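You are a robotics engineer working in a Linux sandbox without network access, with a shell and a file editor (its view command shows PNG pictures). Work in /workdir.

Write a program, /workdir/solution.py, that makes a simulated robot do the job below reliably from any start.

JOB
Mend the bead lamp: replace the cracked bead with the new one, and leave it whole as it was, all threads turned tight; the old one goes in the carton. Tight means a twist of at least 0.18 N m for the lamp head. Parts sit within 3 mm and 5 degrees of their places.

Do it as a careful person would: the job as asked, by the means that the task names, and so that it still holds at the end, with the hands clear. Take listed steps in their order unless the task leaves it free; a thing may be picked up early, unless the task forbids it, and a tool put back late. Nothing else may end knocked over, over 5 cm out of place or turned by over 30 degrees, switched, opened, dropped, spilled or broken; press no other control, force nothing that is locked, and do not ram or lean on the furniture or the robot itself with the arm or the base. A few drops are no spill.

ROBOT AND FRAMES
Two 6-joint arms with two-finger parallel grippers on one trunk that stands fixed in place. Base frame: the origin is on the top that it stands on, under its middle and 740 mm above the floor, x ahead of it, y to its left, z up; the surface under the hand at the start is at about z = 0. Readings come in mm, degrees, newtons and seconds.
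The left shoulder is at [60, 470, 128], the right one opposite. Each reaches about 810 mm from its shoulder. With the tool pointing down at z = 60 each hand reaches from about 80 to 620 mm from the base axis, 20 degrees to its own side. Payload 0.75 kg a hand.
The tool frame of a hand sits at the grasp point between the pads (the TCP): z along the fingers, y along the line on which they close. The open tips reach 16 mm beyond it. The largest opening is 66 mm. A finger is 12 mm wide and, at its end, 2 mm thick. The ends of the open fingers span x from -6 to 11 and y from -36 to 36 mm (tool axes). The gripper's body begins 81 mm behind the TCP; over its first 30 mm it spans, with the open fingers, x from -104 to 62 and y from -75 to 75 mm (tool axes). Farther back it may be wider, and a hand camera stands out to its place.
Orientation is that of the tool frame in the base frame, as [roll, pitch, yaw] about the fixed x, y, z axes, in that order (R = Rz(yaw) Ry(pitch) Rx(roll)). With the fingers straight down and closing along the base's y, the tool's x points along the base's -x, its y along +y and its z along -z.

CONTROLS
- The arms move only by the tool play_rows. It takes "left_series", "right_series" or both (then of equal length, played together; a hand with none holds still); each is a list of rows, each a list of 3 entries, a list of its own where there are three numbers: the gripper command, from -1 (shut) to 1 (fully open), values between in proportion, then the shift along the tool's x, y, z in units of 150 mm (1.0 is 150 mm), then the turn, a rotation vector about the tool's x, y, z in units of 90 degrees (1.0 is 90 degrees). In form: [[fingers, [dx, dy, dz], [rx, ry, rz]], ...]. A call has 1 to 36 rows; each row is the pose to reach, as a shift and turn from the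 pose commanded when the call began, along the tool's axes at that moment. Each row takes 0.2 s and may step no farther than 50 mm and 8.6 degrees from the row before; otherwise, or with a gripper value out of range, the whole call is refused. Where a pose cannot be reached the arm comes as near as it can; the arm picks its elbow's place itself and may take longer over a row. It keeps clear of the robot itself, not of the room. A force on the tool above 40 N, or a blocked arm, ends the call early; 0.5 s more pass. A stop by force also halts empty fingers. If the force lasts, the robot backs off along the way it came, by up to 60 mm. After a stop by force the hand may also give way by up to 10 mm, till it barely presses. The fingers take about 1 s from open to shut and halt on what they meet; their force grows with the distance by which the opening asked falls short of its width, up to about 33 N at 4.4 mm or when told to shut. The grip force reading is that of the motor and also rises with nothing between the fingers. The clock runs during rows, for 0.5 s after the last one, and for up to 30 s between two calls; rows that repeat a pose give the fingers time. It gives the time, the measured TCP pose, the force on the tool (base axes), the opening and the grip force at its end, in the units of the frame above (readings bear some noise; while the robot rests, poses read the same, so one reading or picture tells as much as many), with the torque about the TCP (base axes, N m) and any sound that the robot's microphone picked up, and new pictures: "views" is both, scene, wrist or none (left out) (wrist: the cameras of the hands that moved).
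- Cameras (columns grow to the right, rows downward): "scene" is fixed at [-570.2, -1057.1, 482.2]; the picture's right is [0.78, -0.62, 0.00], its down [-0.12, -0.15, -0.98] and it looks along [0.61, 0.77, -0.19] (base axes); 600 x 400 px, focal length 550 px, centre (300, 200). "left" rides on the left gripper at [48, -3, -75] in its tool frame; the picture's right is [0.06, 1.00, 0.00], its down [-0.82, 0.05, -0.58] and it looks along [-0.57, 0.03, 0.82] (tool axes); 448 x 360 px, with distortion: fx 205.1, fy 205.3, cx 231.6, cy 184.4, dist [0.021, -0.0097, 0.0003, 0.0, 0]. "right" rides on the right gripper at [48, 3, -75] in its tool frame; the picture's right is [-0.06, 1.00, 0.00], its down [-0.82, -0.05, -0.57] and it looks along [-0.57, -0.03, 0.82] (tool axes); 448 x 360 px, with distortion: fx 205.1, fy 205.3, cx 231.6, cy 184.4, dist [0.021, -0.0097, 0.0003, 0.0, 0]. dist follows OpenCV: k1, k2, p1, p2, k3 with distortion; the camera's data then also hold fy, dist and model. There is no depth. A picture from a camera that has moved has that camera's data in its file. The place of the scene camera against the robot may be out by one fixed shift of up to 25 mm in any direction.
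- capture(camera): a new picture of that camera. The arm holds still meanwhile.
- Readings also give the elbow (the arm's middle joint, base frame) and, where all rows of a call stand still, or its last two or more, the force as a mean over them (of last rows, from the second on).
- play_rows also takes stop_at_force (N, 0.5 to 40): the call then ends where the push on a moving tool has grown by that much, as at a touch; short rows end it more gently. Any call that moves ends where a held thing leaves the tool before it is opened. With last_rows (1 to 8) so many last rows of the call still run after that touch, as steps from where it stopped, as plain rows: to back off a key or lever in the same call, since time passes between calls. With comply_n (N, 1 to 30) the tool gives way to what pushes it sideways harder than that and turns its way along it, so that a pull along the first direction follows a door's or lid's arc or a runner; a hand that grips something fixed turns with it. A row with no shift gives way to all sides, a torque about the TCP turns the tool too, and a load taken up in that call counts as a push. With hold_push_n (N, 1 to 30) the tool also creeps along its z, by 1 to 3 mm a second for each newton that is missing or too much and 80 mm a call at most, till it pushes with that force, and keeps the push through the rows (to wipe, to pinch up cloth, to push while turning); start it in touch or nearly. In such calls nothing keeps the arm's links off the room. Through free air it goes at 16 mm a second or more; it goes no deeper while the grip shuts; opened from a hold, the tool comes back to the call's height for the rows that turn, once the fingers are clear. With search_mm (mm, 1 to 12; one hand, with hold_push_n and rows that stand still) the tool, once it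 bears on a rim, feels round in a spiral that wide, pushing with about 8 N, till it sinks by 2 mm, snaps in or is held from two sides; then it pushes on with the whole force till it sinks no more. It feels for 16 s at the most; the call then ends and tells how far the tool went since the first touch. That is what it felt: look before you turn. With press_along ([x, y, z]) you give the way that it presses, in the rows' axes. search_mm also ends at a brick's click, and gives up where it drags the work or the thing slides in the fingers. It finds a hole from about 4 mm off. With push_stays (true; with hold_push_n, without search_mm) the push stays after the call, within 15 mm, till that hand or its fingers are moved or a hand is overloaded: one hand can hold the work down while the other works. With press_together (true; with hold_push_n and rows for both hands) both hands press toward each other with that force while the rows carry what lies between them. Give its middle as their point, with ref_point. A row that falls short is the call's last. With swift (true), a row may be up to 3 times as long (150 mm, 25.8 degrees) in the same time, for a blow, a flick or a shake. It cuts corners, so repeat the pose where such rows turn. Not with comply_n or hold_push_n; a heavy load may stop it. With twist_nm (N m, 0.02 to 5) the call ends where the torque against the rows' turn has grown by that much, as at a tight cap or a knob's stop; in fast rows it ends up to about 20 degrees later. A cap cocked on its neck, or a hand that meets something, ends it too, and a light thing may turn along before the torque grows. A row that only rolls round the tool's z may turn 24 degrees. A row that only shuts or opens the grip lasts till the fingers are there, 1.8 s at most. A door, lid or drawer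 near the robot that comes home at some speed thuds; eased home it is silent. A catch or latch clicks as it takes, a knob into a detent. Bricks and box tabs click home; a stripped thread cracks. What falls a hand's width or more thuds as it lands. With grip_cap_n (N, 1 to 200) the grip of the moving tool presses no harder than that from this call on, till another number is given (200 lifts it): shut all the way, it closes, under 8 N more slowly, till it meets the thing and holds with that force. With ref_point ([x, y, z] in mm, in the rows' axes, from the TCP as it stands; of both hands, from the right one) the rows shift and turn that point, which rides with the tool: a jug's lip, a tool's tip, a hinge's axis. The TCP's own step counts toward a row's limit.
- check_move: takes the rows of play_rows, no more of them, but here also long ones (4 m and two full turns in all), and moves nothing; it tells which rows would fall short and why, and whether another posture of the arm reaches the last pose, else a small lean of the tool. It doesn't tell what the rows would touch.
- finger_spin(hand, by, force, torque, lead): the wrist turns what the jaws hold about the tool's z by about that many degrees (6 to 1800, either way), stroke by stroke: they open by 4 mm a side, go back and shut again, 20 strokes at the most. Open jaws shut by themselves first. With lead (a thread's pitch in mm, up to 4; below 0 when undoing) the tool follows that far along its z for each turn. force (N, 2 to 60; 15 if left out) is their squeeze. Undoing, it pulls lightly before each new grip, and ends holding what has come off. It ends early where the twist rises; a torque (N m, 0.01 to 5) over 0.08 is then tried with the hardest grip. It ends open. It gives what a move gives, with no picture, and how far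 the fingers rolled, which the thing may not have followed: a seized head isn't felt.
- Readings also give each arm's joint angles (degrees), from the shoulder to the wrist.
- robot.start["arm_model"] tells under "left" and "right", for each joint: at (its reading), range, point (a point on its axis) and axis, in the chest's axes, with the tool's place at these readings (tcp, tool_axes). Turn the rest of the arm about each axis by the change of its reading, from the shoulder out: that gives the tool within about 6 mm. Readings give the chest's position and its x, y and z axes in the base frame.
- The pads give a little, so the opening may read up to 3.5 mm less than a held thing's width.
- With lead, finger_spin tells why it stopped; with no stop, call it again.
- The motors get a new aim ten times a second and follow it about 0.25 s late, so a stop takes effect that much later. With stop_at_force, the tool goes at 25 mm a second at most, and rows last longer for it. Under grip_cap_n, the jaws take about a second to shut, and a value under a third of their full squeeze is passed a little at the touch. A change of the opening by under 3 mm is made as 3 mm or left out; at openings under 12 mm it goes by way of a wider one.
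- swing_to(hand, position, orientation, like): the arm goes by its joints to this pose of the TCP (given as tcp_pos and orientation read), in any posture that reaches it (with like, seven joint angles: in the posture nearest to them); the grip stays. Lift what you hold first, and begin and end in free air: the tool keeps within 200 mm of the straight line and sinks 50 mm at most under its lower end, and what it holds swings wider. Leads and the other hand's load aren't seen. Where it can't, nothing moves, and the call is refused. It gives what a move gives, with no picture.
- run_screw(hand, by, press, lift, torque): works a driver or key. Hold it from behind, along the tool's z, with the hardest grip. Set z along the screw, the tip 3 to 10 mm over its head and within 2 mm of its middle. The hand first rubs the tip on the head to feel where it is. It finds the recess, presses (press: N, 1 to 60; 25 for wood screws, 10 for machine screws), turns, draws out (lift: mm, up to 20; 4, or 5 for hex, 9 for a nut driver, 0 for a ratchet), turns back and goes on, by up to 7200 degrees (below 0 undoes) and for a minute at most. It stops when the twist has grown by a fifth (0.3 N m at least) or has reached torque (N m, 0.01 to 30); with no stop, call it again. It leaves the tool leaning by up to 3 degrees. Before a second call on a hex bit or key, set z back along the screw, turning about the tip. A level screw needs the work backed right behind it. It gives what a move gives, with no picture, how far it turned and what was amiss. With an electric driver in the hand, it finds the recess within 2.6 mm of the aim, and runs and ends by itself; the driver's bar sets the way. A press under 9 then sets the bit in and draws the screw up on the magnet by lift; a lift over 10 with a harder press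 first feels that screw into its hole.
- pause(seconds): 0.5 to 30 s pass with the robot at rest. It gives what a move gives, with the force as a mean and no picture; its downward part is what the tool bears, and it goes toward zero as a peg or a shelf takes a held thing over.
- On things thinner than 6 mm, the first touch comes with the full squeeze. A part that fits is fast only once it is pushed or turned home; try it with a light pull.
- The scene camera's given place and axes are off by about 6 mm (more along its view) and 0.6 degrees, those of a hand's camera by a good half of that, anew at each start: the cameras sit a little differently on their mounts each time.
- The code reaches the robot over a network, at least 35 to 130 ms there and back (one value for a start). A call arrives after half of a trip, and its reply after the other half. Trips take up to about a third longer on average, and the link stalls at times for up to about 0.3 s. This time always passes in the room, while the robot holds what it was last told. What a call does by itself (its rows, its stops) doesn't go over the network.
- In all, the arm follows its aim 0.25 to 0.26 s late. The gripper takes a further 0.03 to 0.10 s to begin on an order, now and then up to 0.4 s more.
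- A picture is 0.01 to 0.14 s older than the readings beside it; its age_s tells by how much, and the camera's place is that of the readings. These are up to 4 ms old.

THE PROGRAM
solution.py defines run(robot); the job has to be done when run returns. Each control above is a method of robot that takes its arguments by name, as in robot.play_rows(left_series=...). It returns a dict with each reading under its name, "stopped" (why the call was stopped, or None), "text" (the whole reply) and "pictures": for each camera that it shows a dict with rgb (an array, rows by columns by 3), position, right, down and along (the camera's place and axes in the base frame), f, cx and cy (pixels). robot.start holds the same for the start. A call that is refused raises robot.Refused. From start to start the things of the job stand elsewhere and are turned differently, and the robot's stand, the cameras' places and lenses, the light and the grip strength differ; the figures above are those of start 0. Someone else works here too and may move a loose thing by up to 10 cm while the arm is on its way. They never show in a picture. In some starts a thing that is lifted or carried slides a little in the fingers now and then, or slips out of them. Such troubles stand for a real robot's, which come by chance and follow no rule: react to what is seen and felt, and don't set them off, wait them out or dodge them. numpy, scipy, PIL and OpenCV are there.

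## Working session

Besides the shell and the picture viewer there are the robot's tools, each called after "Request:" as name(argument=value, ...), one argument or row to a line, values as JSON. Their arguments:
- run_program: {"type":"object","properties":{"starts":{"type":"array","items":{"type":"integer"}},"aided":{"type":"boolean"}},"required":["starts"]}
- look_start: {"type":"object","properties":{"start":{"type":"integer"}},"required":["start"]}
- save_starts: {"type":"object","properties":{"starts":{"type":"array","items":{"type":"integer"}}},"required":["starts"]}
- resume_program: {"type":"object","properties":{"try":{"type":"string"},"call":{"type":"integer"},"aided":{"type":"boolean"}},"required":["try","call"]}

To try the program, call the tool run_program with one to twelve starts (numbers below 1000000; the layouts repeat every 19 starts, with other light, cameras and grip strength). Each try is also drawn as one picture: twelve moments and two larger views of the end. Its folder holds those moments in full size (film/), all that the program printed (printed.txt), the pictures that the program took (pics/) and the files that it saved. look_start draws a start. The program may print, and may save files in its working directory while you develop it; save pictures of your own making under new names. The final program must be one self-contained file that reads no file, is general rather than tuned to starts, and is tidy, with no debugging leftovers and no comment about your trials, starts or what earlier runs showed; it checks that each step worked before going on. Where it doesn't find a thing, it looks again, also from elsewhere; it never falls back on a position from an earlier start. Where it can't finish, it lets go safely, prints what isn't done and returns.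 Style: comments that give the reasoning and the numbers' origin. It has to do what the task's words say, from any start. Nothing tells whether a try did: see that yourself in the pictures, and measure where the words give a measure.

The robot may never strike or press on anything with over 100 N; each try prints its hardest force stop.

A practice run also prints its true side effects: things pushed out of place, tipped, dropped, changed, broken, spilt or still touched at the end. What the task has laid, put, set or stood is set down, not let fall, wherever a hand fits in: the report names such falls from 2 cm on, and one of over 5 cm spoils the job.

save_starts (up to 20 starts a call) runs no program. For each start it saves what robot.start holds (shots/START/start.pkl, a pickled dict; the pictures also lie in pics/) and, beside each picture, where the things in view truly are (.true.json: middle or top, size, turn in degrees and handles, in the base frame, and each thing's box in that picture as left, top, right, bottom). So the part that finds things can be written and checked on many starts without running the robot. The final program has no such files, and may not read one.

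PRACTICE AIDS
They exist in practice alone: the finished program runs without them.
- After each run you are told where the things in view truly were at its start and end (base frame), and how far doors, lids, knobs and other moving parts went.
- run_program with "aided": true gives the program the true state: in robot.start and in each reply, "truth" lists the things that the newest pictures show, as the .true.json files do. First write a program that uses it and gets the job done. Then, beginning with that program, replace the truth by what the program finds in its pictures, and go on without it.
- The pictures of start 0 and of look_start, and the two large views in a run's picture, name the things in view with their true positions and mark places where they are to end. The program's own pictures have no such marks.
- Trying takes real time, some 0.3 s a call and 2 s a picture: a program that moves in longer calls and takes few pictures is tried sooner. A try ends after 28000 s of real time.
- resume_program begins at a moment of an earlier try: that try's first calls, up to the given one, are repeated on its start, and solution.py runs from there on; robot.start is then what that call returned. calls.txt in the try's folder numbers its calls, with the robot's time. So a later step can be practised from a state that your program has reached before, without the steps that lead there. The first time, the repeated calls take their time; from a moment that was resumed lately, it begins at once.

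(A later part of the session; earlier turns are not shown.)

```bash
cd /workdir && cat src/60_scene.py src/70_hand.py
```

```text
# ---------------------------------------------------------------------------
# What stands where on the table
# ---------------------------------------------------------------------------

class Scene:
    """The things on the table: where they are, what room is left, what the hand must avoid."""

    CELL = 4.0  # of the maps drawn from above
    CARTON, CARTON_RIM, CARTON_FLOOR = 65.0, 28.0, 4.0  # half its side, and two heights
    LEAFLET, LEAFLET_TOP, LEAFLET_LEAN = 210.0, 265.0, 27 * DEG  # half its width; it leans back

    def __init__(self, arm):
        self.base = arm.shoulder * [1, 1, 0]
        self.cells = np.stack(np.meshgrid(np.arange(-200, 800, self.CELL), np.arange(-500, 1200, self.CELL), [0.0],
                                          indexing="ij"), -1)[:, :, 0]
        self.bare = np.zeros(self.cells.shape[:2], np.uint8)  # where the table itself has been seen
        self.lamp = self.carton = self.leaflet = None  # poses on the table
        self.stack = [OLD_BEAD, DISC, SPINDLE, HEAD, SHADE]  # on the lamp, from the bottom up
        self.loose = {}  # part: its pose

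    def seat(self, part):
        return raised(self.lamp, part.seat)

    @property
    def top(self):
        """Height of the lamp as it is now."""
        return max(piece.high for piece in lamp_pieces(self.stack))

    def things(self):
        lamp = [] if self.lamp is None else [(lamp_pieces(self.stack), self.lamp)]
        return lamp + [(part.pieces, frame) for part, frame in self.loose.items()]

    def evidence(self, views, colour, height, cover=()):
        """Maps from above at one height: this colour against the table's, and what was in sight."""
        total, count = np.zeros((2,) + self.bare.shape, np.float32)
        for view in views:
            points = self.cells + height * UP
            pixels = view.pixels(points)
            seen = view.shows(points) & (view.lookup(view.silhouette(self.things() + list(cover)), pixels) == 0)
            total += seen * view.lookup(view.colour(colour) - view.colour("table"), pixels)
            count += seen
        return total / np.maximum(count, 1), np.minimum(count, 1)

    def note_bare_table(self, view):
        self.bare |= view.shows(self.cells) & (view.lookup(view.colour("table"), view.pixels(self.cells)) > 0.5)

    def match(self, evidence, seen, regions, turns):
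        """Best pose of a template, how well the maps agree with it, and how much of it was seen.

        regions(x, y) gives the masks of where the colour should be and where the table should be.
        """
        steps = np.arange(-64, 65) * self.CELL
        offsets = np.stack(np.meshgrid(steps, steps, [0.0], indexing="ij"), -1)[:, :, 0]
        best = (-np.inf, None, None, None)
        for turn in turns:
            local = offsets @ rot(turn * UP)
            inside, around = regions(local[..., 0], local[..., 1])
            kernel = (inside / inside.sum() - around / around.sum()).astype(np.float32) / 2
            score = cv2.filter2D(evidence, -1, kernel, borderType=cv2.BORDER_CONSTANT)
            cell = np.unravel_index(score.argmax(), score.shape)
            if score[cell] > best[0]:
                best = (score[cell], cell, turn, kernel)
        score, cell, turn, kernel = best
        share = cv2.filter2D(seen, -1, np.abs(kernel), borderType=cv2.BORDER_CONSTANT)[cell]
        return pose(self.cells[cell], rot(turn * UP)), score / max(share, 0.01), share

    def see_leaflet(self, views):
        """The leaflet's lower edge: paper behind it, table before it and beyond both ends."""
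        def regions(x, y):
            paper = (x > 0) & (x < 24) & (np.abs(y) < self.LEAFLET)
            return paper, (x > -16) & (x < 24) & (np.abs(y) < self.LEAFLET + 40) & ~paper
        frame, agreement, share = self.match(*self.evidence(views, "paper", 0), regions, np.arange(-45, 46, 1.5) * DEG)
        if agreement > 0.5 and share > 0.6:
            self.leaflet = frame
        return self.leaflet is not None

    def see_carton(self, views, cover=()):
        """The carton: card just inside a 130 mm square and table round it. The board is 20 mm smaller."""
        def regions(x, y):
            size = np.maximum(np.abs(x), np.abs(y)) - self.CARTON
            return (size < -1) & (size > -9), (size > 8) & (size < 20)
        evidence, seen = self.evidence(views, "card", 0.8 * self.CARTON_RIM, cover)
        if self.carton is not None:  # things are moved by 100 mm at most
            near = norm(self.cells - self.carton[:3, 3], axis=-1) < 260
            evidence, seen = evidence * near, seen * near
        frame, agreement, share = self.match(evidence, seen, regions, np.arange(0, 90, 5) * DEG)
        found = agreement > 0.72 and share > (0.85 if self.carton is None else 0.55)
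        if found:
            self.carton = frame
        return found

    def in_carton(self, point):
        return np.abs(apply(inverse(self.carton), point)[:2]).max() < self.CARTON - 15

    def covered(self, part):
        """Whether the shade has fallen over a loose part, or too near it for the fingers."""
        return (part is not SHADE and SHADE in self.loose and part in self.loose
                and norm((self.loose[SHADE] - self.loose[part])[:2, 3]) < SHADE.radius + part.radius + 15)

    def vacant(self, place, part):
        """How far a place is from the things among which a part cannot be; the shade can cover the others."""
        return self.distance(place, ignore=list(self.loose) if part is SHADE else [part])

    def distance(self, points, ignore=()):
        """How far points are from everything but the table (a lower bound, negative inside)."""
        height = points[..., 2]
        # The robot's own pole and the arm's foot, then the lamp and the loose parts, as (place, radius, top).
        posts = [(np.zeros(3), 50, 900), (self.base, 100, 22), (self.base, 60, 170)]
        if self.lamp is not None and "lamp" not in ignore:
            posts += [(self.lamp[:3, 3], max(piece.radius, 10), piece.high) for piece in lamp_pieces(self.stack)]
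        for part, frame in self.loose.items():
            for piece in part.pieces * (part not in ignore):
                corners = apply(frame, piece.points)
                posts.append((frame[:3, 3], norm((corners - frame[:3, 3])[:, :2], axis=1).max(), corners[:, 2].max()))
        gaps = [np.maximum(np.hypot(points[..., 0] - at[0], points[..., 1] - at[1]) - radius, height - top)
                for at, radius, top in posts]
        if self.carton is not None:
            size = np.abs(apply(inverse(self.carton), points)[..., :2]).max(-1)
            gaps.append(np.maximum(np.abs(size - self.CARTON + 1.5) - 1.5, height - self.CARTON_RIM))
        if self.leaflet is not None:
            behind, along, _ = np.moveaxis(apply(inverse(self.leaflet), points), -1, 0)
            face = height * np.sin(self.LEAFLET_LEAN) - behind * np.cos(self.LEAFLET_LEAN)
            gaps.append(np.max([face, np.abs(along) - self.LEAFLET, height - self.LEAFLET_TOP], axis=0))
        return np.min(gaps, axis=0)

    def free_spots(self, part, near):
        """Places on bare table with room for a part and the fingers round it, the nearest first."""
        bare = cv2.morphologyEx(self.bare, cv2.MORPH_CLOSE, np.ones((3, 3)))
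        room = cv2.distanceTransform(bare, cv2.DIST_L2, 5)[::5, ::5] * self.CELL
        cells = self.cells[::5, ::5]
        reach = norm(cells - self.base, axis=-1)
        # Between these distances from the shoulder the hand can both stand upright and lean,
        # and this far from the pole its motor housing clears that whichever way it is turned.
        cells = cells[(room > part.radius + 35) & (reach > 170 + part.radius) & (reach < 430)
                      & (norm(cells, axis=-1) > 190)]
        cells = cells[self.distance(cells) > part.radius + 65]
        return cells[np.argsort(norm(cells - near * [1, 1, 0], axis=1))]

    def rule_out(self, point, radius):
        self.bare[norm(self.cells - point * [1, 1, 0], axis=-1) < radius] = 0


# ---------------------------------------------------------------------------
# Moving the hand among the things
# ---------------------------------------------------------------------------

def lattice(x, y, z):
    """Points over the faces of a box, 25 mm apart at most."""
    axes = [np.linspace(low, high, 2 + int((high - low) // 25)) for low, high in (x, y, z)]
    points = np.stack(np.meshgrid(*axes), -1).reshape(-1, 3)
    return points[np.any((points == points.min(0)) | (points == points.max(0)), axis=1)]


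class Hand:
    """The left hand, what it holds, and its ways round the things in the scene."""

    PAD = 2.0  # the pads' middle lies this far along the tool's x
    PALM = 74.0  # a rod between the fingers is felt to meet the gripper this far behind the TCP
    # Body, camera, motor housing and wrist, in tool axes, from the robot's data.
    BODY = np.vstack([lattice((-30, 30), (-75, 75), (-115, -81)), lattice((30, 62), (-22, 22), (-100, -68)),
                      lattice((-104, -30), (-38, 38), (-135, -88)), lattice((-40, 40), (-40, 40), (-230, -135))])

    def __init__(self, arm, eye, scene):
        self.arm, self.eye, self.scene = arm, eye, scene
        self.held = None
        self.hold = np.eye(4)  # pose of the held part in the tool's frame
        self.lost = None  # a part that slipped out, and its pose just then
        self.met = None  # the posture in which the arm last met something unforeseen

    # ----- keeping clear -----

    def finger_points(self, width):
        """Corners of the tapering fingers, every 12 mm from their tips."""
        z = np.arange(16.5, -70, -12)
        broad, thick = np.interp(-z, [-16.5, 20, 55], [5, 15, 27]), np.interp(-z, [-16.5, 20, 55], [2, 12, 24])
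        return np.vstack([np.c_[self.PAD + x * broad, side * (width / 2 + y * thick), z]
                          for x in (-1, 1) for y in (0, 1) for side in (-1, 1)])

    def clearance(self, q, ignore=(), table=0.0, load=True):
        """Least gap between the scene and the hand, its load and the arm, for each posture.

        The gap to the table counts as if it were wider by `table`.
        """
        tools, axes, pivots = self.arm.chain(q)
        points = [self.BODY, self.finger_points(self.arm.OPENING)]
        if self.held and load:
            points.append(apply(self.hold, self.held.points[::5]))
        points = np.vstack(points) @ np.swapaxes(tools[:, :3, :3], 1, 2) + tools[:, None, :3, 3]
        shoulder, elbow, wrist = pivots[:, 1, None], pivots[:, 2, None], pivots[:, 4, None]
        # The upper arm is bent: its bar passes behind the elbow by a fifth of its length.
        bar = elbow - shoulder + 0.2 * np.cross(elbow - shoulder, axes[:, 1, None])
        upper_arm = shoulder + np.linspace(0.55, 1, 5)[:, None] * bar
        forearm = elbow + np.linspace(0, 1, 8)[:, None] * (wrist - elbow)
        gaps = [self.scene.distance(limb, ignore).min(1) - radius
                for limb, radius in ((points, 0), (upper_arm, 30), (forearm, 42))]
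        if self.met is not None:  # angles count at the links' length of 300 mm
            gaps.append(300 * np.abs(q - self.met)[:, :3].max(1))
        return np.min(gaps + [points[..., 2].min(1) + table], axis=0)

    def feasible(self, goals, margin, **options):
        """Which tool poses are within reach and this far clear, and how awkward each posture is."""
        q, usable = self.arm.solve(goals)
        if usable.any():
            usable[usable] = self.clearance(q[usable], **options) > margin
        # A turned forearm and a nearly straight wrist make the hand less exact; an upper arm
        # that leans far back sweeps low over the table.
        awkward = (np.abs(q[:, 3]) + 2 * np.maximum(0, 45 * DEG - q[:, 4]) + 0.1 * np.abs(q[:, 5])
                   + 2 * np.maximum(0, -40 * DEG - q[:, 1]))
        return usable, awkward

    def detour(self, frame, height, reach):
        """A tool pose lifted to at least this height and drawn in to at most this reach."""
        out = (frame[:3, 3] - self.scene.base) * [1, 1, 0]
        return pose(max(0, height - frame[2, 3]) * UP - max(0, norm(out) - reach) * unit(out)) @ frame

    def route(self, goal):
        """The shortest of some joint-space ways to a tool pose that keeps clear; None if none does."""
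        arm = self.arm
        end, reached = arm.solve([goal])
        if not reached[0]:
            return None
        ways = []
        for height in (0, 130, 200, 260, 300, 350):
            for reach in (1000, 230):
                # Up from the start, across (drawn in, if need be), and down to the goal.
                first, ok = arm.solve([self.detour(arm.pose, height, r) for r in (1000, reach)], arm.q)
                last, fine = arm.solve([self.detour(goal, height, r) for r in (reach, 1000)], end[0])
                corners = [arm.q, *first[ok], *last[fine], end[0]]
                legs = [np.linspace(a, b, 3 + int(np.abs(b - a).max() / (3 * DEG)))
                        for a, b in zip(corners, corners[1:]) if np.abs(b - a).max() > 0.2 * DEG]
                if not legs:
                    return []
                places = arm.chain(np.vstack(legs))[0][:, :3, 3]
                run = np.r_[0, np.cumsum(norm(np.diff(places, axis=0), axis=1))]
                ways.append((run[-1] + 40 * len(legs), legs, run))
        ends = np.minimum(self.clearance(np.array([arm.q, end[0]])), 8) - 3
        for spare in (25, 12, 5):
            for _, legs, run in sorted(ways, key=lambda way: way[0]):
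                # So much to spare on the way, tapering to what there is at its ends.
                needed = np.minimum(spare, np.minimum(ends[0] + 0.25 * run, ends[1] + 0.25 * (run[-1] - run)))
                if np.all(self.clearance(np.vstack(legs)) > needed):
                    return legs
        return None

    def travel(self, *goals):
        """Go to the first of these tool poses to which there is a clear way."""
        arm = self.arm
        for goal in goals:
            legs = self.route(goal)
            if legs is None:
                continue
            for leg in legs:
                if not arm.follow(arm.paced(leg)):
                    arm.still(3)
                    self.check_hold()
                    self.met = arm.q
                    arm.follow(arm.paced(np.linspace(arm.q, leg[0], 30), 0.5))
                    raise Trouble("the arm was stopped on its way")
            self.check_hold()
            return goal
        raise Trouble("the hand has no clear way to where it has to go")

    def slide(self, goal, guard=None):
        """Straight to a tool pose, slowly and ready to stop if a guard force is given."""
        finished = self.arm.straight(goal, **({} if guard is None else {"stop_at_force": guard}))
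        if not finished:
            self.arm.still(2)
        self.check_hold()
        return finished

    def withdraw(self, distance):
        """Back out along the fingers, or upwards where the arm cannot go that way."""
        tool = self.arm.pose
        inward = unit((self.scene.base - tool[:3, 3]) * [1, 1, 0])
        for way in (-tool[:3, 2], UP, UP + inward):
            goal = pose(distance * unit(way)) @ tool
            if self.arm.line(goal) is not None:
                self.slide(goal)
                return

    def lower(self, goal):
        """Down through the height of a tool pose in 3 mm steps, till the hand lags behind them.

        Each step corrects the drift of the one before. A plain creep would drift by up to
        4 mm while the joints take up their play.
        """
        for height in (12, 9, 6, 3, 0, -3, -6):
            self.slide(raised(goal, height))
            if height <= 0 and self.arm.pose[2, 3] > goal[2, 3] + height + 3.5:
                break

    def push_down(self, force, **options):
        self.arm.still(5, hold_push_n=force, press_along=(-self.arm.pose[2, :3]).tolist(), **options)
        self.check_hold()

    def feel_for_hole(self, radius):
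        """The held part bears on a rim: circle round till it sinks. Its chamfers take only 1 mm."""
        self.push_down(5, search_mm=radius)

    def press(self, lowest):
        """Creep down till something bears the hand with 3 N, or it is below this height; tells which."""
        for _ in range(5):
            before = self.arm.pose
            self.push_down(3)
            if self.arm.pose[2, 3] < lowest:
                return False
            if before[2, 3] - self.arm.pose[2, 3] < 0.7:
                break
        return True

    # ----- looking -----

    def vantages(self, point, distance, aims=None, rolls=(0, 30, -30, 60, -60, 90, -90), leans=(0, 15, -15, 30, 45)):
        """Tool poses from which a point shows at this distance, clear of the fingers and their load.

        An aim is the point's place in the picture, in focal lengths from its centre.
        """
        if aims is None:
            across = {None: 0.0, SHADE: 0.85}.get(self.held, 0.58)
            aims = [(across, -0.4), (-across, -0.4)] if across else [(0, -0.35)]
        outward = bearing(point - self.scene.base)
        goals, costs = [], []
        for aim in aims:
            seen = apply(self.eye.mount, distance * unit(np.r_[aim, 1]))
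            for roll in rolls:
                for lean in leans:
                    axes = hand_axes(outward + roll * DEG, lean * DEG)
                    goals.append(pose(point - axes @ seen, axes))
                    costs.append(abs(lean) * 2 * DEG + norm(goals[-1][:3, 3] - self.arm.pose[:3, 3]) / 1000)
        usable, awkward = self.feasible(goals, 25)
        return [goals[k] for k in np.argsort(awkward + costs) if usable[k]]

    def views_from(self, goals):
        """A view from each of these tool poses to which there is a clear way."""
        for goal in goals:
            if self.route(goal) is not None:
                self.travel(goal)
                yield self.eye.look()

    def look_at(self, point, distance):
        for factor in (1, 1.3, 1.7):
            for view in self.views_from(self.vantages(point, factor * distance)[:4]):
                return view
        raise Trouble("there is nowhere to look from")

    # ----- holding -----

    @property
    def load_pose(self):
        return self.arm.pose @ self.hold

    def cover(self, view):
        return [(self.held.pieces, view.tool @ self.hold)] if self.held else []

    def check_hold(self):
        if self.held and self.arm.width < self.held.width - 12:
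            self.lost, self.held = (self.held, self.load_pose), None
            raise Trouble("the %s slipped out of the fingers" % self.lost[0].name)

    def measure_hold(self):
        """See how the part sits in the fingers now, as it may have slid; gives the view."""
        view = self.eye.look()
        best = sight_part(view, self.held, view.tool @ self.hold, (3, 3, 4 * DEG))
        for tilt in (0, 20, -20, 45, -45) if best.match < 0.7 else ():
            guess = view.tool @ pose(self.hold[:3, 3], rot([0, tilt * DEG, 0]) @ self.hold[:3, :3])
            best = best_of([best, sight_part(view, self.held, guess, (8, 8, 12 * DEG))])
        if best.match < 0.4:
            self.arm.still(3)
            self.check_hold()
            raise Trouble("the %s cannot be made out in the fingers" % self.held.name)
        self.hold = inverse(view.tool) @ best.pose
        if self.held.reversible and self.hold[2, 2] > 0:
            self.hold = self.hold @ pose(rotation=rot([np.pi, 0, 0]))
        return view

    @property
    def hold_tilt(self):
        return angle_between(-self.hold[:3, 2], UP)

    def grip_pose(self, part, frame, axes):
        """The tool pose with these axes that has a part between the pads."""
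        offset = np.array([self.PAD * (part is not HEAD), 0, part.grip])  # the head is turned about the tool's z
        return pose(frame[:3, 3] - axes @ offset, axes)

    def carrying(self, position, axes=None):
        """The tool pose that puts the held part upright at a position, by the least turn from these axes."""
        axes = self.arm.pose[:3, :3] if axes is None else axes
        axes = swing(axes @ self.hold[:3, 2], UP) @ axes
        return pose(position - axes @ self.hold[:3, 3], axes)

    def shut_on(self, part, frame):
        """Close the fingers on a part at this pose; tells whether they have it."""
        self.arm.set_opening(0)
        if abs(self.arm.width - part.width) > 8:
            self.let_go()
            return False
        self.held, self.hold = part, inverse(self.arm.pose) @ frame
        return True

    def let_go(self, opening=Arm.OPENING):
        self.held = None
        self.arm.set_opening(opening)
```

```bash
cd /workdir && cat src/85_job.py
```

```text
# ---------------------------------------------------------------------------
# The job
# ---------------------------------------------------------------------------

class Job:
    """Takes the lamp apart down to the cracked bead and builds it up again with the new one.

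    The left hand does it all. Each step is chosen from the state of the scene, so after a slip
    or a miss the job goes on from wherever the parts then are.
    """

    WHOLE = [NEW_BEAD, DISC, SPINDLE, HEAD, SHADE]
    GUARD = 14.0  # N; above what the joints' friction adds to the force reading on a straight way
    THREAD, TURNS = 4.5, 1120 * DEG  # the head rises 4.5 mm on its thread, in a little over three turns
    LIFT = 60.0  # takes a part's underside over the tallest loose one beside it
    PEG = 7.5  # the shade sinks this far from the top of the head's peg to its seat
    STROKE = 160 * DEG  # the wrist rolls this far to either side; its range is 175 degrees
    PUSH = 10.0  # N on the head while it is turned, so that the foot neither rocks nor turns along
    TIGHT = 0.28  # N m; half as much again as the 0.18 that is asked for

    def __init__(self, robot):
        self.robot = robot
        self.arm = Arm(robot, "left")
        self.eye = Eye(robot, self.arm)
        self.scene = Scene(self.arm)
        self.hand = Hand(self.arm, self.eye, self.scene)
        self.finder = Finder(self.hand)
        self.surveyed = self.recalibrated = self.discarded = self.checked = False
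        self.head = "as found"  # then "loose", and at last "tight" (or "stuck", and off again)
        self.turned = self.TURNS  # how far the head is screwed on

    # ----- loose parts -----

    def standoff(self, part, frame, axes):
        """How far back from its grip the hand has to be for the fingertips to pass over a part."""
        return Wedge.high - part.grip + 14 + np.max(-part.points @ frame[:3, :3].T @ axes[:, 2])

    def grips(self, part, any_way):
        """Hand axes that can grip a loose part; those that come nearest along its hole first."""
        frame = self.scene.loose[part]
        hole, outward = frame[:3, 2], bearing(frame[:3, 3] - self.scene.base)
        headings = list(outward + np.arange(-165, 166, 15) * DEG)
        if abs(hole[2]) > np.cos(20 * DEG):
            hole = np.sign(hole[2]) * UP
        else:
            headings += [bearing(hole), bearing(-hole)]
        options, costs = [], []
        for heading in headings:
            for lean in (0, 15, -15, 30, -30, 38, -38, 45, -45, 52):
                axes = hand_axes(heading, lean * DEG)
                # The pads must meet the part's waist; a bead is round up to 61 degrees from it.
                askew = abs(axes[:, 1] @ hole)
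                tilt = angle_between(axes[:, 2], -hole)
                tilt = min(tilt, np.pi - tilt) if part.reversible else tilt
                if askew < (0.7 if part.pieces is BEAD_PIECES else 0.2):
                    options.append(axes)
                    costs.append(2 * askew + (abs(lean) * DEG if any_way else 4 * max(tilt, abs(lean) * DEG)))
        goals = np.array([self.hand.grip_pose(part, frame, axes) for axes in options])
        usable, awkward = self.hand.feasible(goals, 2, ignore=[part], table=3)
        roomy = self.hand.feasible(goals, 12, ignore=[part], table=15)[0]
        backs = [goal @ pose(-self.standoff(part, frame, goal[:3, :3]) * UP) for goal in goals]
        usable &= self.hand.feasible(backs, 4)[0] & self.arm.solve([raised(goal, self.LIFT) for goal in goals])[1]
        return [options[k] for k in np.argsort(costs + awkward + 0.7 * ~roomy) if usable[k]]

    def pick_up(self, part, any_way):
        """Grip a loose part and lift it; tells whether that worked."""
        hand, loose = self.hand, self.scene.loose
        backs = [hand.grip_pose(part, loose[part], axes) @ pose(-self.standoff(part, loose[part], axes) * UP)
                 for axes in self.grips(part, any_way)[:6]]
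        back = hand.travel(*backs)
        # Someone may have moved it meanwhile: look before going in, and again before shutting.
        if not self.finder.track(self.eye.look(), part):
            return False
        axes = back[:3, :3]
        arrived = hand.slide(hand.grip_pose(part, loose[part], axes), self.GUARD)
        if arrived and self.finder.track(self.eye.look(), part):
            self.arm.settle(hand.grip_pose(part, loose[part], axes), 1.8)
            if hand.shut_on(part, loose[part]):
                del loose[part]
                hand.slide(raised(self.arm.pose, self.LIFT))
                hand.measure_hold()
                return True
        hand.withdraw(norm((back - self.arm.pose)[:3, 3]))
        return False

    def fetch(self, part, any_way=False):
        """Get a loose part into the hand, its hole along the fingers unless any way will do."""
        for _ in range(8):
            if self.hand.held is part and (any_way or self.hand.hold_tilt < 9 * DEG):
                return
            if self.hand.held:
                self.park()  # which stands it up, or lays it so that it can be stood up next
            if self.scene.covered(part):
                self.fetch(SHADE, any_way=True)
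                self.park()
            self.finder.find(part)
            self.pick_up(part, any_way)
        raise Trouble("the %s could not be taken up the right way" % part.name)

    def resting(self, spot, axes):
        """The tool pose with these axes at which the held part rests on a spot."""
        hand = self.hand
        return pose(spot + hand.held.resting_height(axes @ hand.hold[:3, :3]) * UP - axes @ hand.hold[:3, 3], axes)

    def placing(self, spot, options, costs):
        """The best of these hand axes for setting the held part down on a spot; None if none will do."""
        hand = self.hand
        goals = np.array([self.resting(spot, axes) for axes in options])
        usable, awkward = hand.feasible(goals, 8, table=10, load=False)
        usable &= hand.feasible([raised(goal, 35) for goal in goals], 15)[0]
        usable &= self.arm.solve(goals @ pose(-55 * UP))[1]
        best = [k for k in np.argsort(costs + awkward) if usable[k]][:3]
        return next((options[k] for k in best if hand.route(raised(goals[k], 35)) is not None), None)

    def set_down(self, spot, axes):
        """Lower the held part till the spot bears it, then let go; False if it is borne too early."""
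        hand, part = self.hand, self.hand.held
        above = hand.travel(raised(self.resting(spot, axes), 35))
        hand.measure_hold()
        upright = hand.carrying(spot, axes)[:3, :3]
        if (max(angle_between(axes[:, 2], upright[:, 2]), hand.hold_tilt) < 10 * DEG
                and self.arm.line(self.resting(spot, upright)) is not None):
            axes = upright
        goal = self.resting(spot, axes)
        hand.slide(raised(goal, 4), self.GUARD)
        if not hand.press(goal[2, 3] - 12) or self.arm.pose[2, 3] > goal[2, 3] + 7:
            hand.slide(above)
            return False
        self.scene.loose[part] = frame = hand.load_pose
        hand.let_go()
        hand.withdraw(self.standoff(part, frame, axes))
        if not self.finder.track(self.eye.look(), part):
            self.finder.find(part)
        return True

    def parking(self):
        """A free spot and hand axes for the held part: upright, or lying if the hand cannot lean that far."""
        hand = self.hand
        spots = self.scene.free_spots(hand.held, self.arm.pose[:3, 3])
        for spot in spots[::1 + len(spots) // 100]:
            # A part that lies along the way round the shoulder is the easiest to stand up.
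            across = np.cross(UP, unit(spot - self.scene.base))
            holes = [UP] if hand.hold_tilt < 57 * DEG else [across, -across]
            options = [rot(turn * DEG * hole) @ swing(hand.hold[:3, 2], hole) for hole in holes
                       for turn in range(0, 360, 10)]
            axes = self.placing(spot, options, [3 * angle_between(axes[:, 2], -UP) for axes in options])
            if axes is not None:
                return spot, axes
        raise Trouble("there is no free spot for the %s" % hand.held.name)

    def park(self):
        for _ in range(3):
            spot, axes = self.parking()
            if self.set_down(spot, axes):
                return
            self.scene.rule_out(spot, 50)
        raise Trouble("the %s did not come down on the table" % self.hand.held.name)

    def discard(self):
        """Put the cracked bead in the carton, leaning the hand as far as the reach needs."""
        scene = self.scene
        if not (OLD_BEAD in scene.loose and scene.in_carton(scene.loose[OLD_BEAD][:3, 3])):
            self.fetch(OLD_BEAD, any_way=True)
            self.finder.find_carton()
            spot = raised(scene.carton, scene.CARTON_FLOOR)[:3, 3]
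            ways = [(roll, lean) for roll in (0, 25, -25, 180) for lean in range(-40, 51, 5)]
            options = [hand_axes(bearing(spot - scene.base) + roll * DEG, lean * DEG) for roll, lean in ways]
            axes = self.placing(spot, options, [abs(lean) * 2 * DEG for _, lean in ways])
            if axes is None or not self.set_down(spot, axes):
                raise Trouble("the cracked bead could not be set on the carton's floor")
        self.finder.find_carton()
        self.discarded = scene.in_carton(scene.loose[OLD_BEAD][:3, 3])

    # ----- parts on the lamp -----

    def lamp_axes(self, rolls=(0, 30, -30, 60, -60, 90, -90)):
        outward = bearing(self.scene.lamp[:3, 3] - self.scene.base)
        return [hand_axes(outward + roll * DEG) for roll in rolls]

    def over_lamp(self, frame):
        """A tool pose lifted till the fingertips, and what they hold, are 14 mm over the lamp."""
        below = self.hand.held.half + self.hand.hold[2, 3] if self.hand.held else 0
        return raised(frame, self.scene.top + 14 + max(below, Wedge.high) - frame[2, 3])

    def straddle(self, part, options):
        """Bring the open fingers down round the lamp's top part; gives that part's pose."""
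        hand, scene = self.hand, self.scene
        for _ in range(4):
            grips = [hand.grip_pose(part, scene.seat(part), axes) for axes in options()]
            grips = [grip for grip, usable in zip(grips, hand.feasible(grips, 8, ignore=["lamp"])[0]) if usable]
            above = hand.travel(*map(self.over_lamp, grips))
            moved = self.finder.track_lamp(self.eye.look())
            if moved == np.inf:
                self.finder.find_lamp()
            if moved > 12:
                continue
            grip = hand.grip_pose(part, scene.seat(part), above[:3, :3])
            self.arm.settle(self.over_lamp(grip), 2.5)
            hand.slide(grip, self.GUARD)
            frame = self.centre_on(part, above[:3, :3]) if self.arm.pose[2, 3] < grip[2, 3] + 8 else None
            if frame is not None:
                return frame
            hand.slide(self.over_lamp(self.arm.pose))
        raise Trouble("the fingers could not be brought round the %s" % part.name)

    def centre_on(self, part, axes):
        """Centre the open fingers on the part between them, so that shutting won't push the lamp."""
        sighting = self.finder.seated(self.eye.look(), part)
        if sighting is None:
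            return None
        frame = pose(sighting.pose[:3, 3])
        self.scene.lamp[:2, 3] = frame[:2, 3]
        self.arm.settle(self.hand.grip_pose(part, frame, axes), 1.3)
        return frame

    def lift_off(self):
        """Draw the held part straight up off the lamp."""
        goal = self.over_lamp(self.arm.pose)
        if not any(self.hand.slide(goal, self.GUARD) for _ in range(3)):
            raise Trouble("the %s sticks on the lamp" % self.hand.held.name)

    def take_off(self, part):
        if part is HEAD and self.head != "loose":
            self.unscrew()
        else:
            if not self.hand.shut_on(part, self.straddle(part, self.lamp_axes)):
                raise Trouble("the fingers did not get hold of the %s" % part.name)
            self.scene.stack.pop()
        self.lift_off()
        self.hand.measure_hold()

    def aim_at_rod(self):
        """Hold the part beside the rod's top, where one picture shows both; gives the hand's axes."""
        hand, scene = self.hand, self.scene
        for _ in range(4):
            level = raised(scene.lamp, ROD_TOP + 14 + hand.held.half)[:3, 3]
            beside = hand.travel(*[hand.carrying(level - 38 * axes[:, 0], axes) for axes in self.lamp_axes()])
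            moved = self.finder.track_lamp(hand.measure_hold())
            if moved == np.inf:
                self.finder.find_lamp()
            if moved < 8 and angle_between(hand.load_pose[:3, 2], UP) < 4 * DEG:
                return beside[:3, :3]
        raise Trouble("the %s could not be lined up with the rod" % hand.held.name)

    def enter(self):
        """Get the rod's top into the held part's hole."""
        hand, half = self.hand, self.hand.held.half
        for radius in (3, 4, 5):
            axes = self.aim_at_rod()
            rim = hand.carrying(raised(self.scene.lamp, ROD_TOP + half)[:3, 3], axes)
            hand.slide(raised(rim, 14))
            hand.lower(rim)
            hand.press(rim[2, 3] - 10)
            if self.arm.pose[2, 3] > rim[2, 3] - 4:
                hand.feel_for_hole(radius)
            if self.arm.pose[2, 3] < rim[2, 3] - 4:
                return rim
            hand.slide(raised(rim, 14))
        raise Trouble("the rod did not go into the %s" % hand.held.name)

    def thread(self):
        """Carry the held part down the rod to its seat and leave it there."""
        hand, part = self.hand, self.hand.held
        rim = self.enter()
        seat = max(rim[2, 3] - (ROD_TOP + part.half - part.seat), self.scene.lamp[2, 3] + ROD_TOP - hand.PALM)
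        if part is not HEAD:
            goal = pose([*self.arm.pose[:2, 3], seat + 4], rim[:3, :3])
            if self.arm.pose[2, 3] > goal[2, 3] + 4:
                any(hand.slide(goal, self.GUARD) for _ in range(3))
            hand.press(seat - 10)
            if abs(self.arm.pose[2, 3] - seat) > 6:
                self.lift_off()
                raise Trouble("the %s did not come down on its seat" % part.name)
        self.leave_on_lamp()

    def leave_on_lamp(self):
        part = self.hand.held
        if part in (HEAD, SHADE):  # they go on by only a few mm, and may have tipped in the fingers instead
            self.hand.measure_hold()
            frame = self.hand.load_pose
            if norm((frame - self.scene.lamp)[:2, 3]) > 6 or angle_between(frame[:3, 2], UP) > 6 * DEG:
                self.lift_off()
                raise Trouble("the %s went on askew" % part.name)
        self.scene.lamp[:2, 3] = self.hand.load_pose[:2, 3]
        self.hand.let_go()
        self.scene.stack.append(part)
        self.hand.slide(self.over_lamp(self.arm.pose))
        if not self.sits(part):
            self.scene.stack.pop()
            self.hand.lost = (part, self.scene.seat(part))
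            raise Trouble("the %s is not seen on its seat" % part.name)

    def sits(self, part):
        """Whether the lamp's top part is seen in its place (the loose head: on its thread's start)."""
        view = self.eye.look()
        self.finder.track_lamp(view)
        lift = self.THREAD * (part is HEAD and self.head == "loose")
        sighting = self.finder.seated(view, part, lift)
        return sighting is not None and norm((sighting.pose - raised(self.scene.seat(part), lift))[:3, 3] / [5, 5, 8]) < 1

    def hover(self, extra=0.0):
        """Bring the empty hand over the lamp, from where its top shows best; leaning adds reach."""
        place = self.scene.lamp[:3, 3]
        options = self.lamp_axes() + [hand_axes(bearing(place - self.scene.base), lean * DEG) for lean in (12, 25)]
        self.hand.travel(*[raised(self.over_lamp(pose(place, axes)), extra) for axes in options])

    def crown(self):
        """Set the shade's socket on the head's peg, which the shade hides from the camera."""
        hand, scene = self.hand, self.scene
        if hand.held is not SHADE:
            self.hover()
            if self.finder.track_lamp(self.eye.look()) > 12:
                self.finder.find_lamp()
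                raise Trouble("the lamp is not where it was")
        self.fetch(SHADE)
        # A look from afar tells whether the lamp was moved meanwhile; if not, the close one holds.
        known = scene.lamp
        self.finder.find_lamp()
        if norm((scene.lamp - known)[:2, 3]) < 7:
            scene.lamp = known
        seat = scene.seat(SHADE)[:3, 3]
        above = hand.travel(*[self.over_lamp(hand.carrying(seat, axes)) for axes in self.lamp_axes()])
        hand.measure_hold()
        goal = hand.carrying(seat, above[:3, :3])
        if hand.slide(raised(goal, self.PEG + 14), self.GUARD):
            hand.lower(raised(goal, self.PEG))
            if hand.press(goal[2, 3] - 8) and self.arm.pose[2, 3] > goal[2, 3] + self.PEG / 2:
                hand.feel_for_hole(4)
        if abs(self.arm.pose[2, 3] - goal[2, 3]) > self.PEG / 2 + 1:
            self.lift_off()
            raise Trouble("the shade did not come down on its seat")
        self.leave_on_lamp()

    # ----- the head's thread -----

    def roll(self, angle, step, **options):
        """Roll the hand about its z (positive tightens), by rows of this step; gives how far it got."""
        count, before = int(np.ceil(abs(angle) / step)), self.arm.q[5]
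        self.arm.play([(np.zeros(3), angle * (k + 1) / count * UP) for k in range(count)], **options)
        self.hand.check_hold()
        return before - self.arm.q[5]

    def turn_head(self, angle, step, **options):
        """Turn the held head while pushing on it, which also follows the thread; tells whether it resisted."""
        # Off its thread the head is loose on the rod's top, and a firm push would tip it.
        threaded = min(self.turned, self.turned + angle) > 90 * DEG
        self.turned += self.roll(angle, step, hold_push_n=self.PUSH if threaded else 3, **options)
        self.scene.lamp[:2, 3] = self.hand.load_pose[:2, 3]
        return "torque" in self.arm.stopped

    def grip_head(self, roll, first):
        """Grip the head, centred, with the wrist at one end of its stroke."""
        if first:
            frame = self.straddle(HEAD, lambda: self.lamp_axes([roll / DEG]))
        else:
            self.hand.let_go(56)
            self.roll(self.arm.q[5] - roll, 22 * DEG)
            frame = self.centre_on(HEAD, self.lamp_axes([roll / DEG])[0])
        if frame is None or not self.hand.shut_on(HEAD, frame):
            raise Trouble("the fingers did not get hold of the lamp head")

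    def comes_off(self):
        """Pull lightly on the held head: it has to rise, and the lamp to stay down."""
        hand, scene, start = self.hand, self.scene, self.arm.pose
        scene.stack.pop()
        if hand.slide(raised(start, 18), 12) and self.arm.pose[2, 3] < start[2, 3] + 14:
            hand.slide(raised(start, 18), 12)
        lamp = self.finder.spot_lamp(self.eye.look())
        rise = self.arm.pose[2, 3] - start[2, 3]
        if rise > 9 and lamp and lamp.pose[2, 3] - scene.lamp[2, 3] < rise / 2:
            return True
        scene.stack.append(HEAD)
        hand.press(start[2, 3] - 10)
        return False

    def unscrew(self):
        """Turn the head off its thread; ends holding it just over the thread."""
        for stroke in range(8):
            self.grip_head(-self.STROKE, stroke == 0)
            if self.turned < -60 * DEG and self.comes_off():
                self.head, self.turned = "loose", 0.0
                return
            self.turn_head(-2 * self.STROKE, 16 * DEG)
        raise Trouble("the lamp head did not come off its thread")

    def tighten(self):
        """Run the head down its thread till it is snug, then slowly turn it tight."""
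        snug = False
        for stroke in range(10):
            self.grip_head(self.STROKE, stroke == 0)
            if not snug:
                # A stop takes effect 0.25 s late, in which time the twist about doubles.
                snug = self.turn_head(2 * self.STROKE, 10 * DEG, twist_nm=0.1)
            elif self.turn_head(72 * DEG, 2 * DEG, twist_nm=self.TIGHT):
                break
            else:
                snug = False
        else:
            raise Trouble("the lamp head did not come tight")
        if self.turned < self.TURNS - 360 * DEG:
            self.head = "stuck"
            raise Trouble("the lamp head binds before it is down")
        self.head = "tight"
        self.hand.let_go()
        self.hand.slide(self.over_lamp(self.arm.pose))

    # ----- the course of the job -----

    def clear_other_arm(self):
        """The right hand has no part in the job; it goes to its own side, over everything."""
        other = Arm(self.robot, "right")
        rest, reached = other.solve([pose(other.shoulder * [1, 1, 0] + [240, 0, 330], hand_axes(0))])
        if reached[0] and norm((other.chain(rest[0])[0] - other.pose)[:3, 3]) > 120:
            other.follow(other.paced(np.linspace(other.q, rest[0], 30)))

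    def check(self):
        """A last look from the side, where the shade can be seen against the parts under it."""
        hand, scene = self.hand, self.scene
        goals = hand.vantages(raised(scene.lamp, 130)[:3, 3], 330, aims=[(0, 0.3)], leans=(10, 20))
        for view in hand.views_from(goals[:5]):
            body = Sighting(view, lamp_pieces(scene.stack[:-1]), scene.lamp, (5, 5, 1 * DEG),
                            [(SHADE.pieces, scene.seat(SHADE))])
            seat = body.pose @ pose(SHADE.seat * UP)
            shade = Sighting(view, SHADE.pieces, seat, (5, 5, 3 * DEG))
            if min(body.match, shade.match) > 0.5:
                # Distance from the camera is the least sure, so only the offset across the view counts.
                offset = norm(np.cross((shade.pose - seat)[:3, 3], unit((seat - view.camera)[:3, 3])))
                if offset > 4 or angle_between(shade.pose[:3, 2], seat[:3, 2]) > 4.5 * DEG:
                    self.take_off(SHADE)
                    raise Trouble("the shade did not sit square on the head")
                self.checked = True
                return
        raise Trouble("the finished lamp could not be made out")

    def step(self):
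        """Do what comes next; tells whether anything was left to do."""
        hand, stack = self.hand, self.scene.stack
        if not self.surveyed:
            self.finder.survey()
            self.surveyed = True
        elif OLD_BEAD in stack:
            if hand.held:
                self.park()
            elif SHADE not in stack and not self.recalibrated:
                self.finder.calibrate()  # the bare lamp shows far more than the shade did
                self.recalibrated = True
            else:
                self.take_off(stack[-1])
        elif not self.discarded:
            self.discard()
        elif HEAD in stack and self.head == "loose":
            self.tighten()
        elif HEAD in stack and self.head != "tight":
            self.take_off(HEAD)
        elif HEAD not in stack:
            self.fetch(self.WHOLE[len(stack)])
            self.thread()
        elif SHADE not in stack:
            self.crown()
        elif not self.checked:
            self.check()
        else:
            return False
        return True

    def back_off(self):
        """Get the hand clear of whatever it was at."""
        hand, scene = self.hand, self.scene
        if hand.held in scene.stack or not hand.held:
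            hand.let_go()
        if scene.lamp is not None and norm((self.arm.pose - scene.lamp)[:2, 3]) < 30:
            above = self.over_lamp(self.arm.pose)
            if above[2, 3] > self.arm.pose[2, 3]:
                any(hand.slide(above, self.GUARD) for _ in range(3))
        elif hand.clearance(self.arm.q[None])[0] < 25:
            hand.withdraw(50)

    def retrieve(self, part, frame):
        """Find a part that went astray at this pose: askew on the lamp, down on its seat, or on the table."""
        scene = self.scene
        if norm((frame - scene.lamp)[:2, 3]) < 30:
            self.hover(2 * part.half)
            sighting = self.finder.perched(self.eye.look(), part)
            if sighting:
                scene.loose[part] = sighting.pose
                if not self.pick_up(part, any_way=False):
                    del scene.loose[part]
                    raise Trouble("the %s lies askew on the lamp" % part.name)
                return
            scene.stack.append(part)
            self.hover()
            if self.sits(part):
                return
            scene.stack.pop()
        scene.loose[part] = pose([*frame[:2, 3], part.half])
        self.finder.find(part)

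    def recover(self, afresh):
        """After trouble; afresh also puts down what is held, so that the next try has a new grip."""
        hand = self.hand
        self.back_off()
        if hand.lost and not hand.held and hand.lost[0] not in self.scene.stack:
            self.retrieve(*hand.lost)
        hand.lost = None
        if afresh and hand.held:
            self.park()

    def unload(self):
        """Put down what is held: on a free spot, or as a last resort straight below."""
        hand = self.hand
        try:
            if hand.held:
                self.park()
        except Trouble:
            if hand.held:
                hand.slide(raised(self.arm.pose, hand.held.half - hand.load_pose[2, 3]), self.GUARD)
                hand.press(0)
                hand.let_go()
                hand.withdraw(70)

    def finish(self):
        """Leave the hand empty and clear of everything, however the job went."""
        for action in (self.back_off, self.unload, lambda: self.hand.travel(*self.finder.stations()[1:])):
            try:
                action()
            except (Trouble, self.robot.Refused) as trouble:
                print("Trouble:", trouble)

    def left_to_do(self):
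        stack = self.scene.stack
        things = ["the %s is not on the lamp" % part.name for part in self.WHOLE if part not in stack]
        things += ["the cracked bead is not in the carton"] * (not self.discarded)
        things += ["the lamp head is not tight"] * (HEAD in stack and self.head == "loose")
        return things or ["the last look at the lamp"] * (not self.checked)

    def run(self):
        self.clear_other_arm()
        troubles = []
        # Give up when there is no end of trouble, or the same keeps coming back.
        while len(troubles) < 15 and (not troubles or troubles.count(troubles[-1]) < 4):
            try:
                if troubles:
                    self.recover(afresh=troubles.count(troubles[-1]) > 1)
                while self.step():
                    pass
                break
            except (Trouble, self.robot.Refused) as trouble:
                print("Trouble:", trouble)
                troubles.append(str(trouble))
        self.finish()
        things = self.left_to_do()
        print("Not done: " + "; ".join(things) if things else "The lamp is mended.")
```

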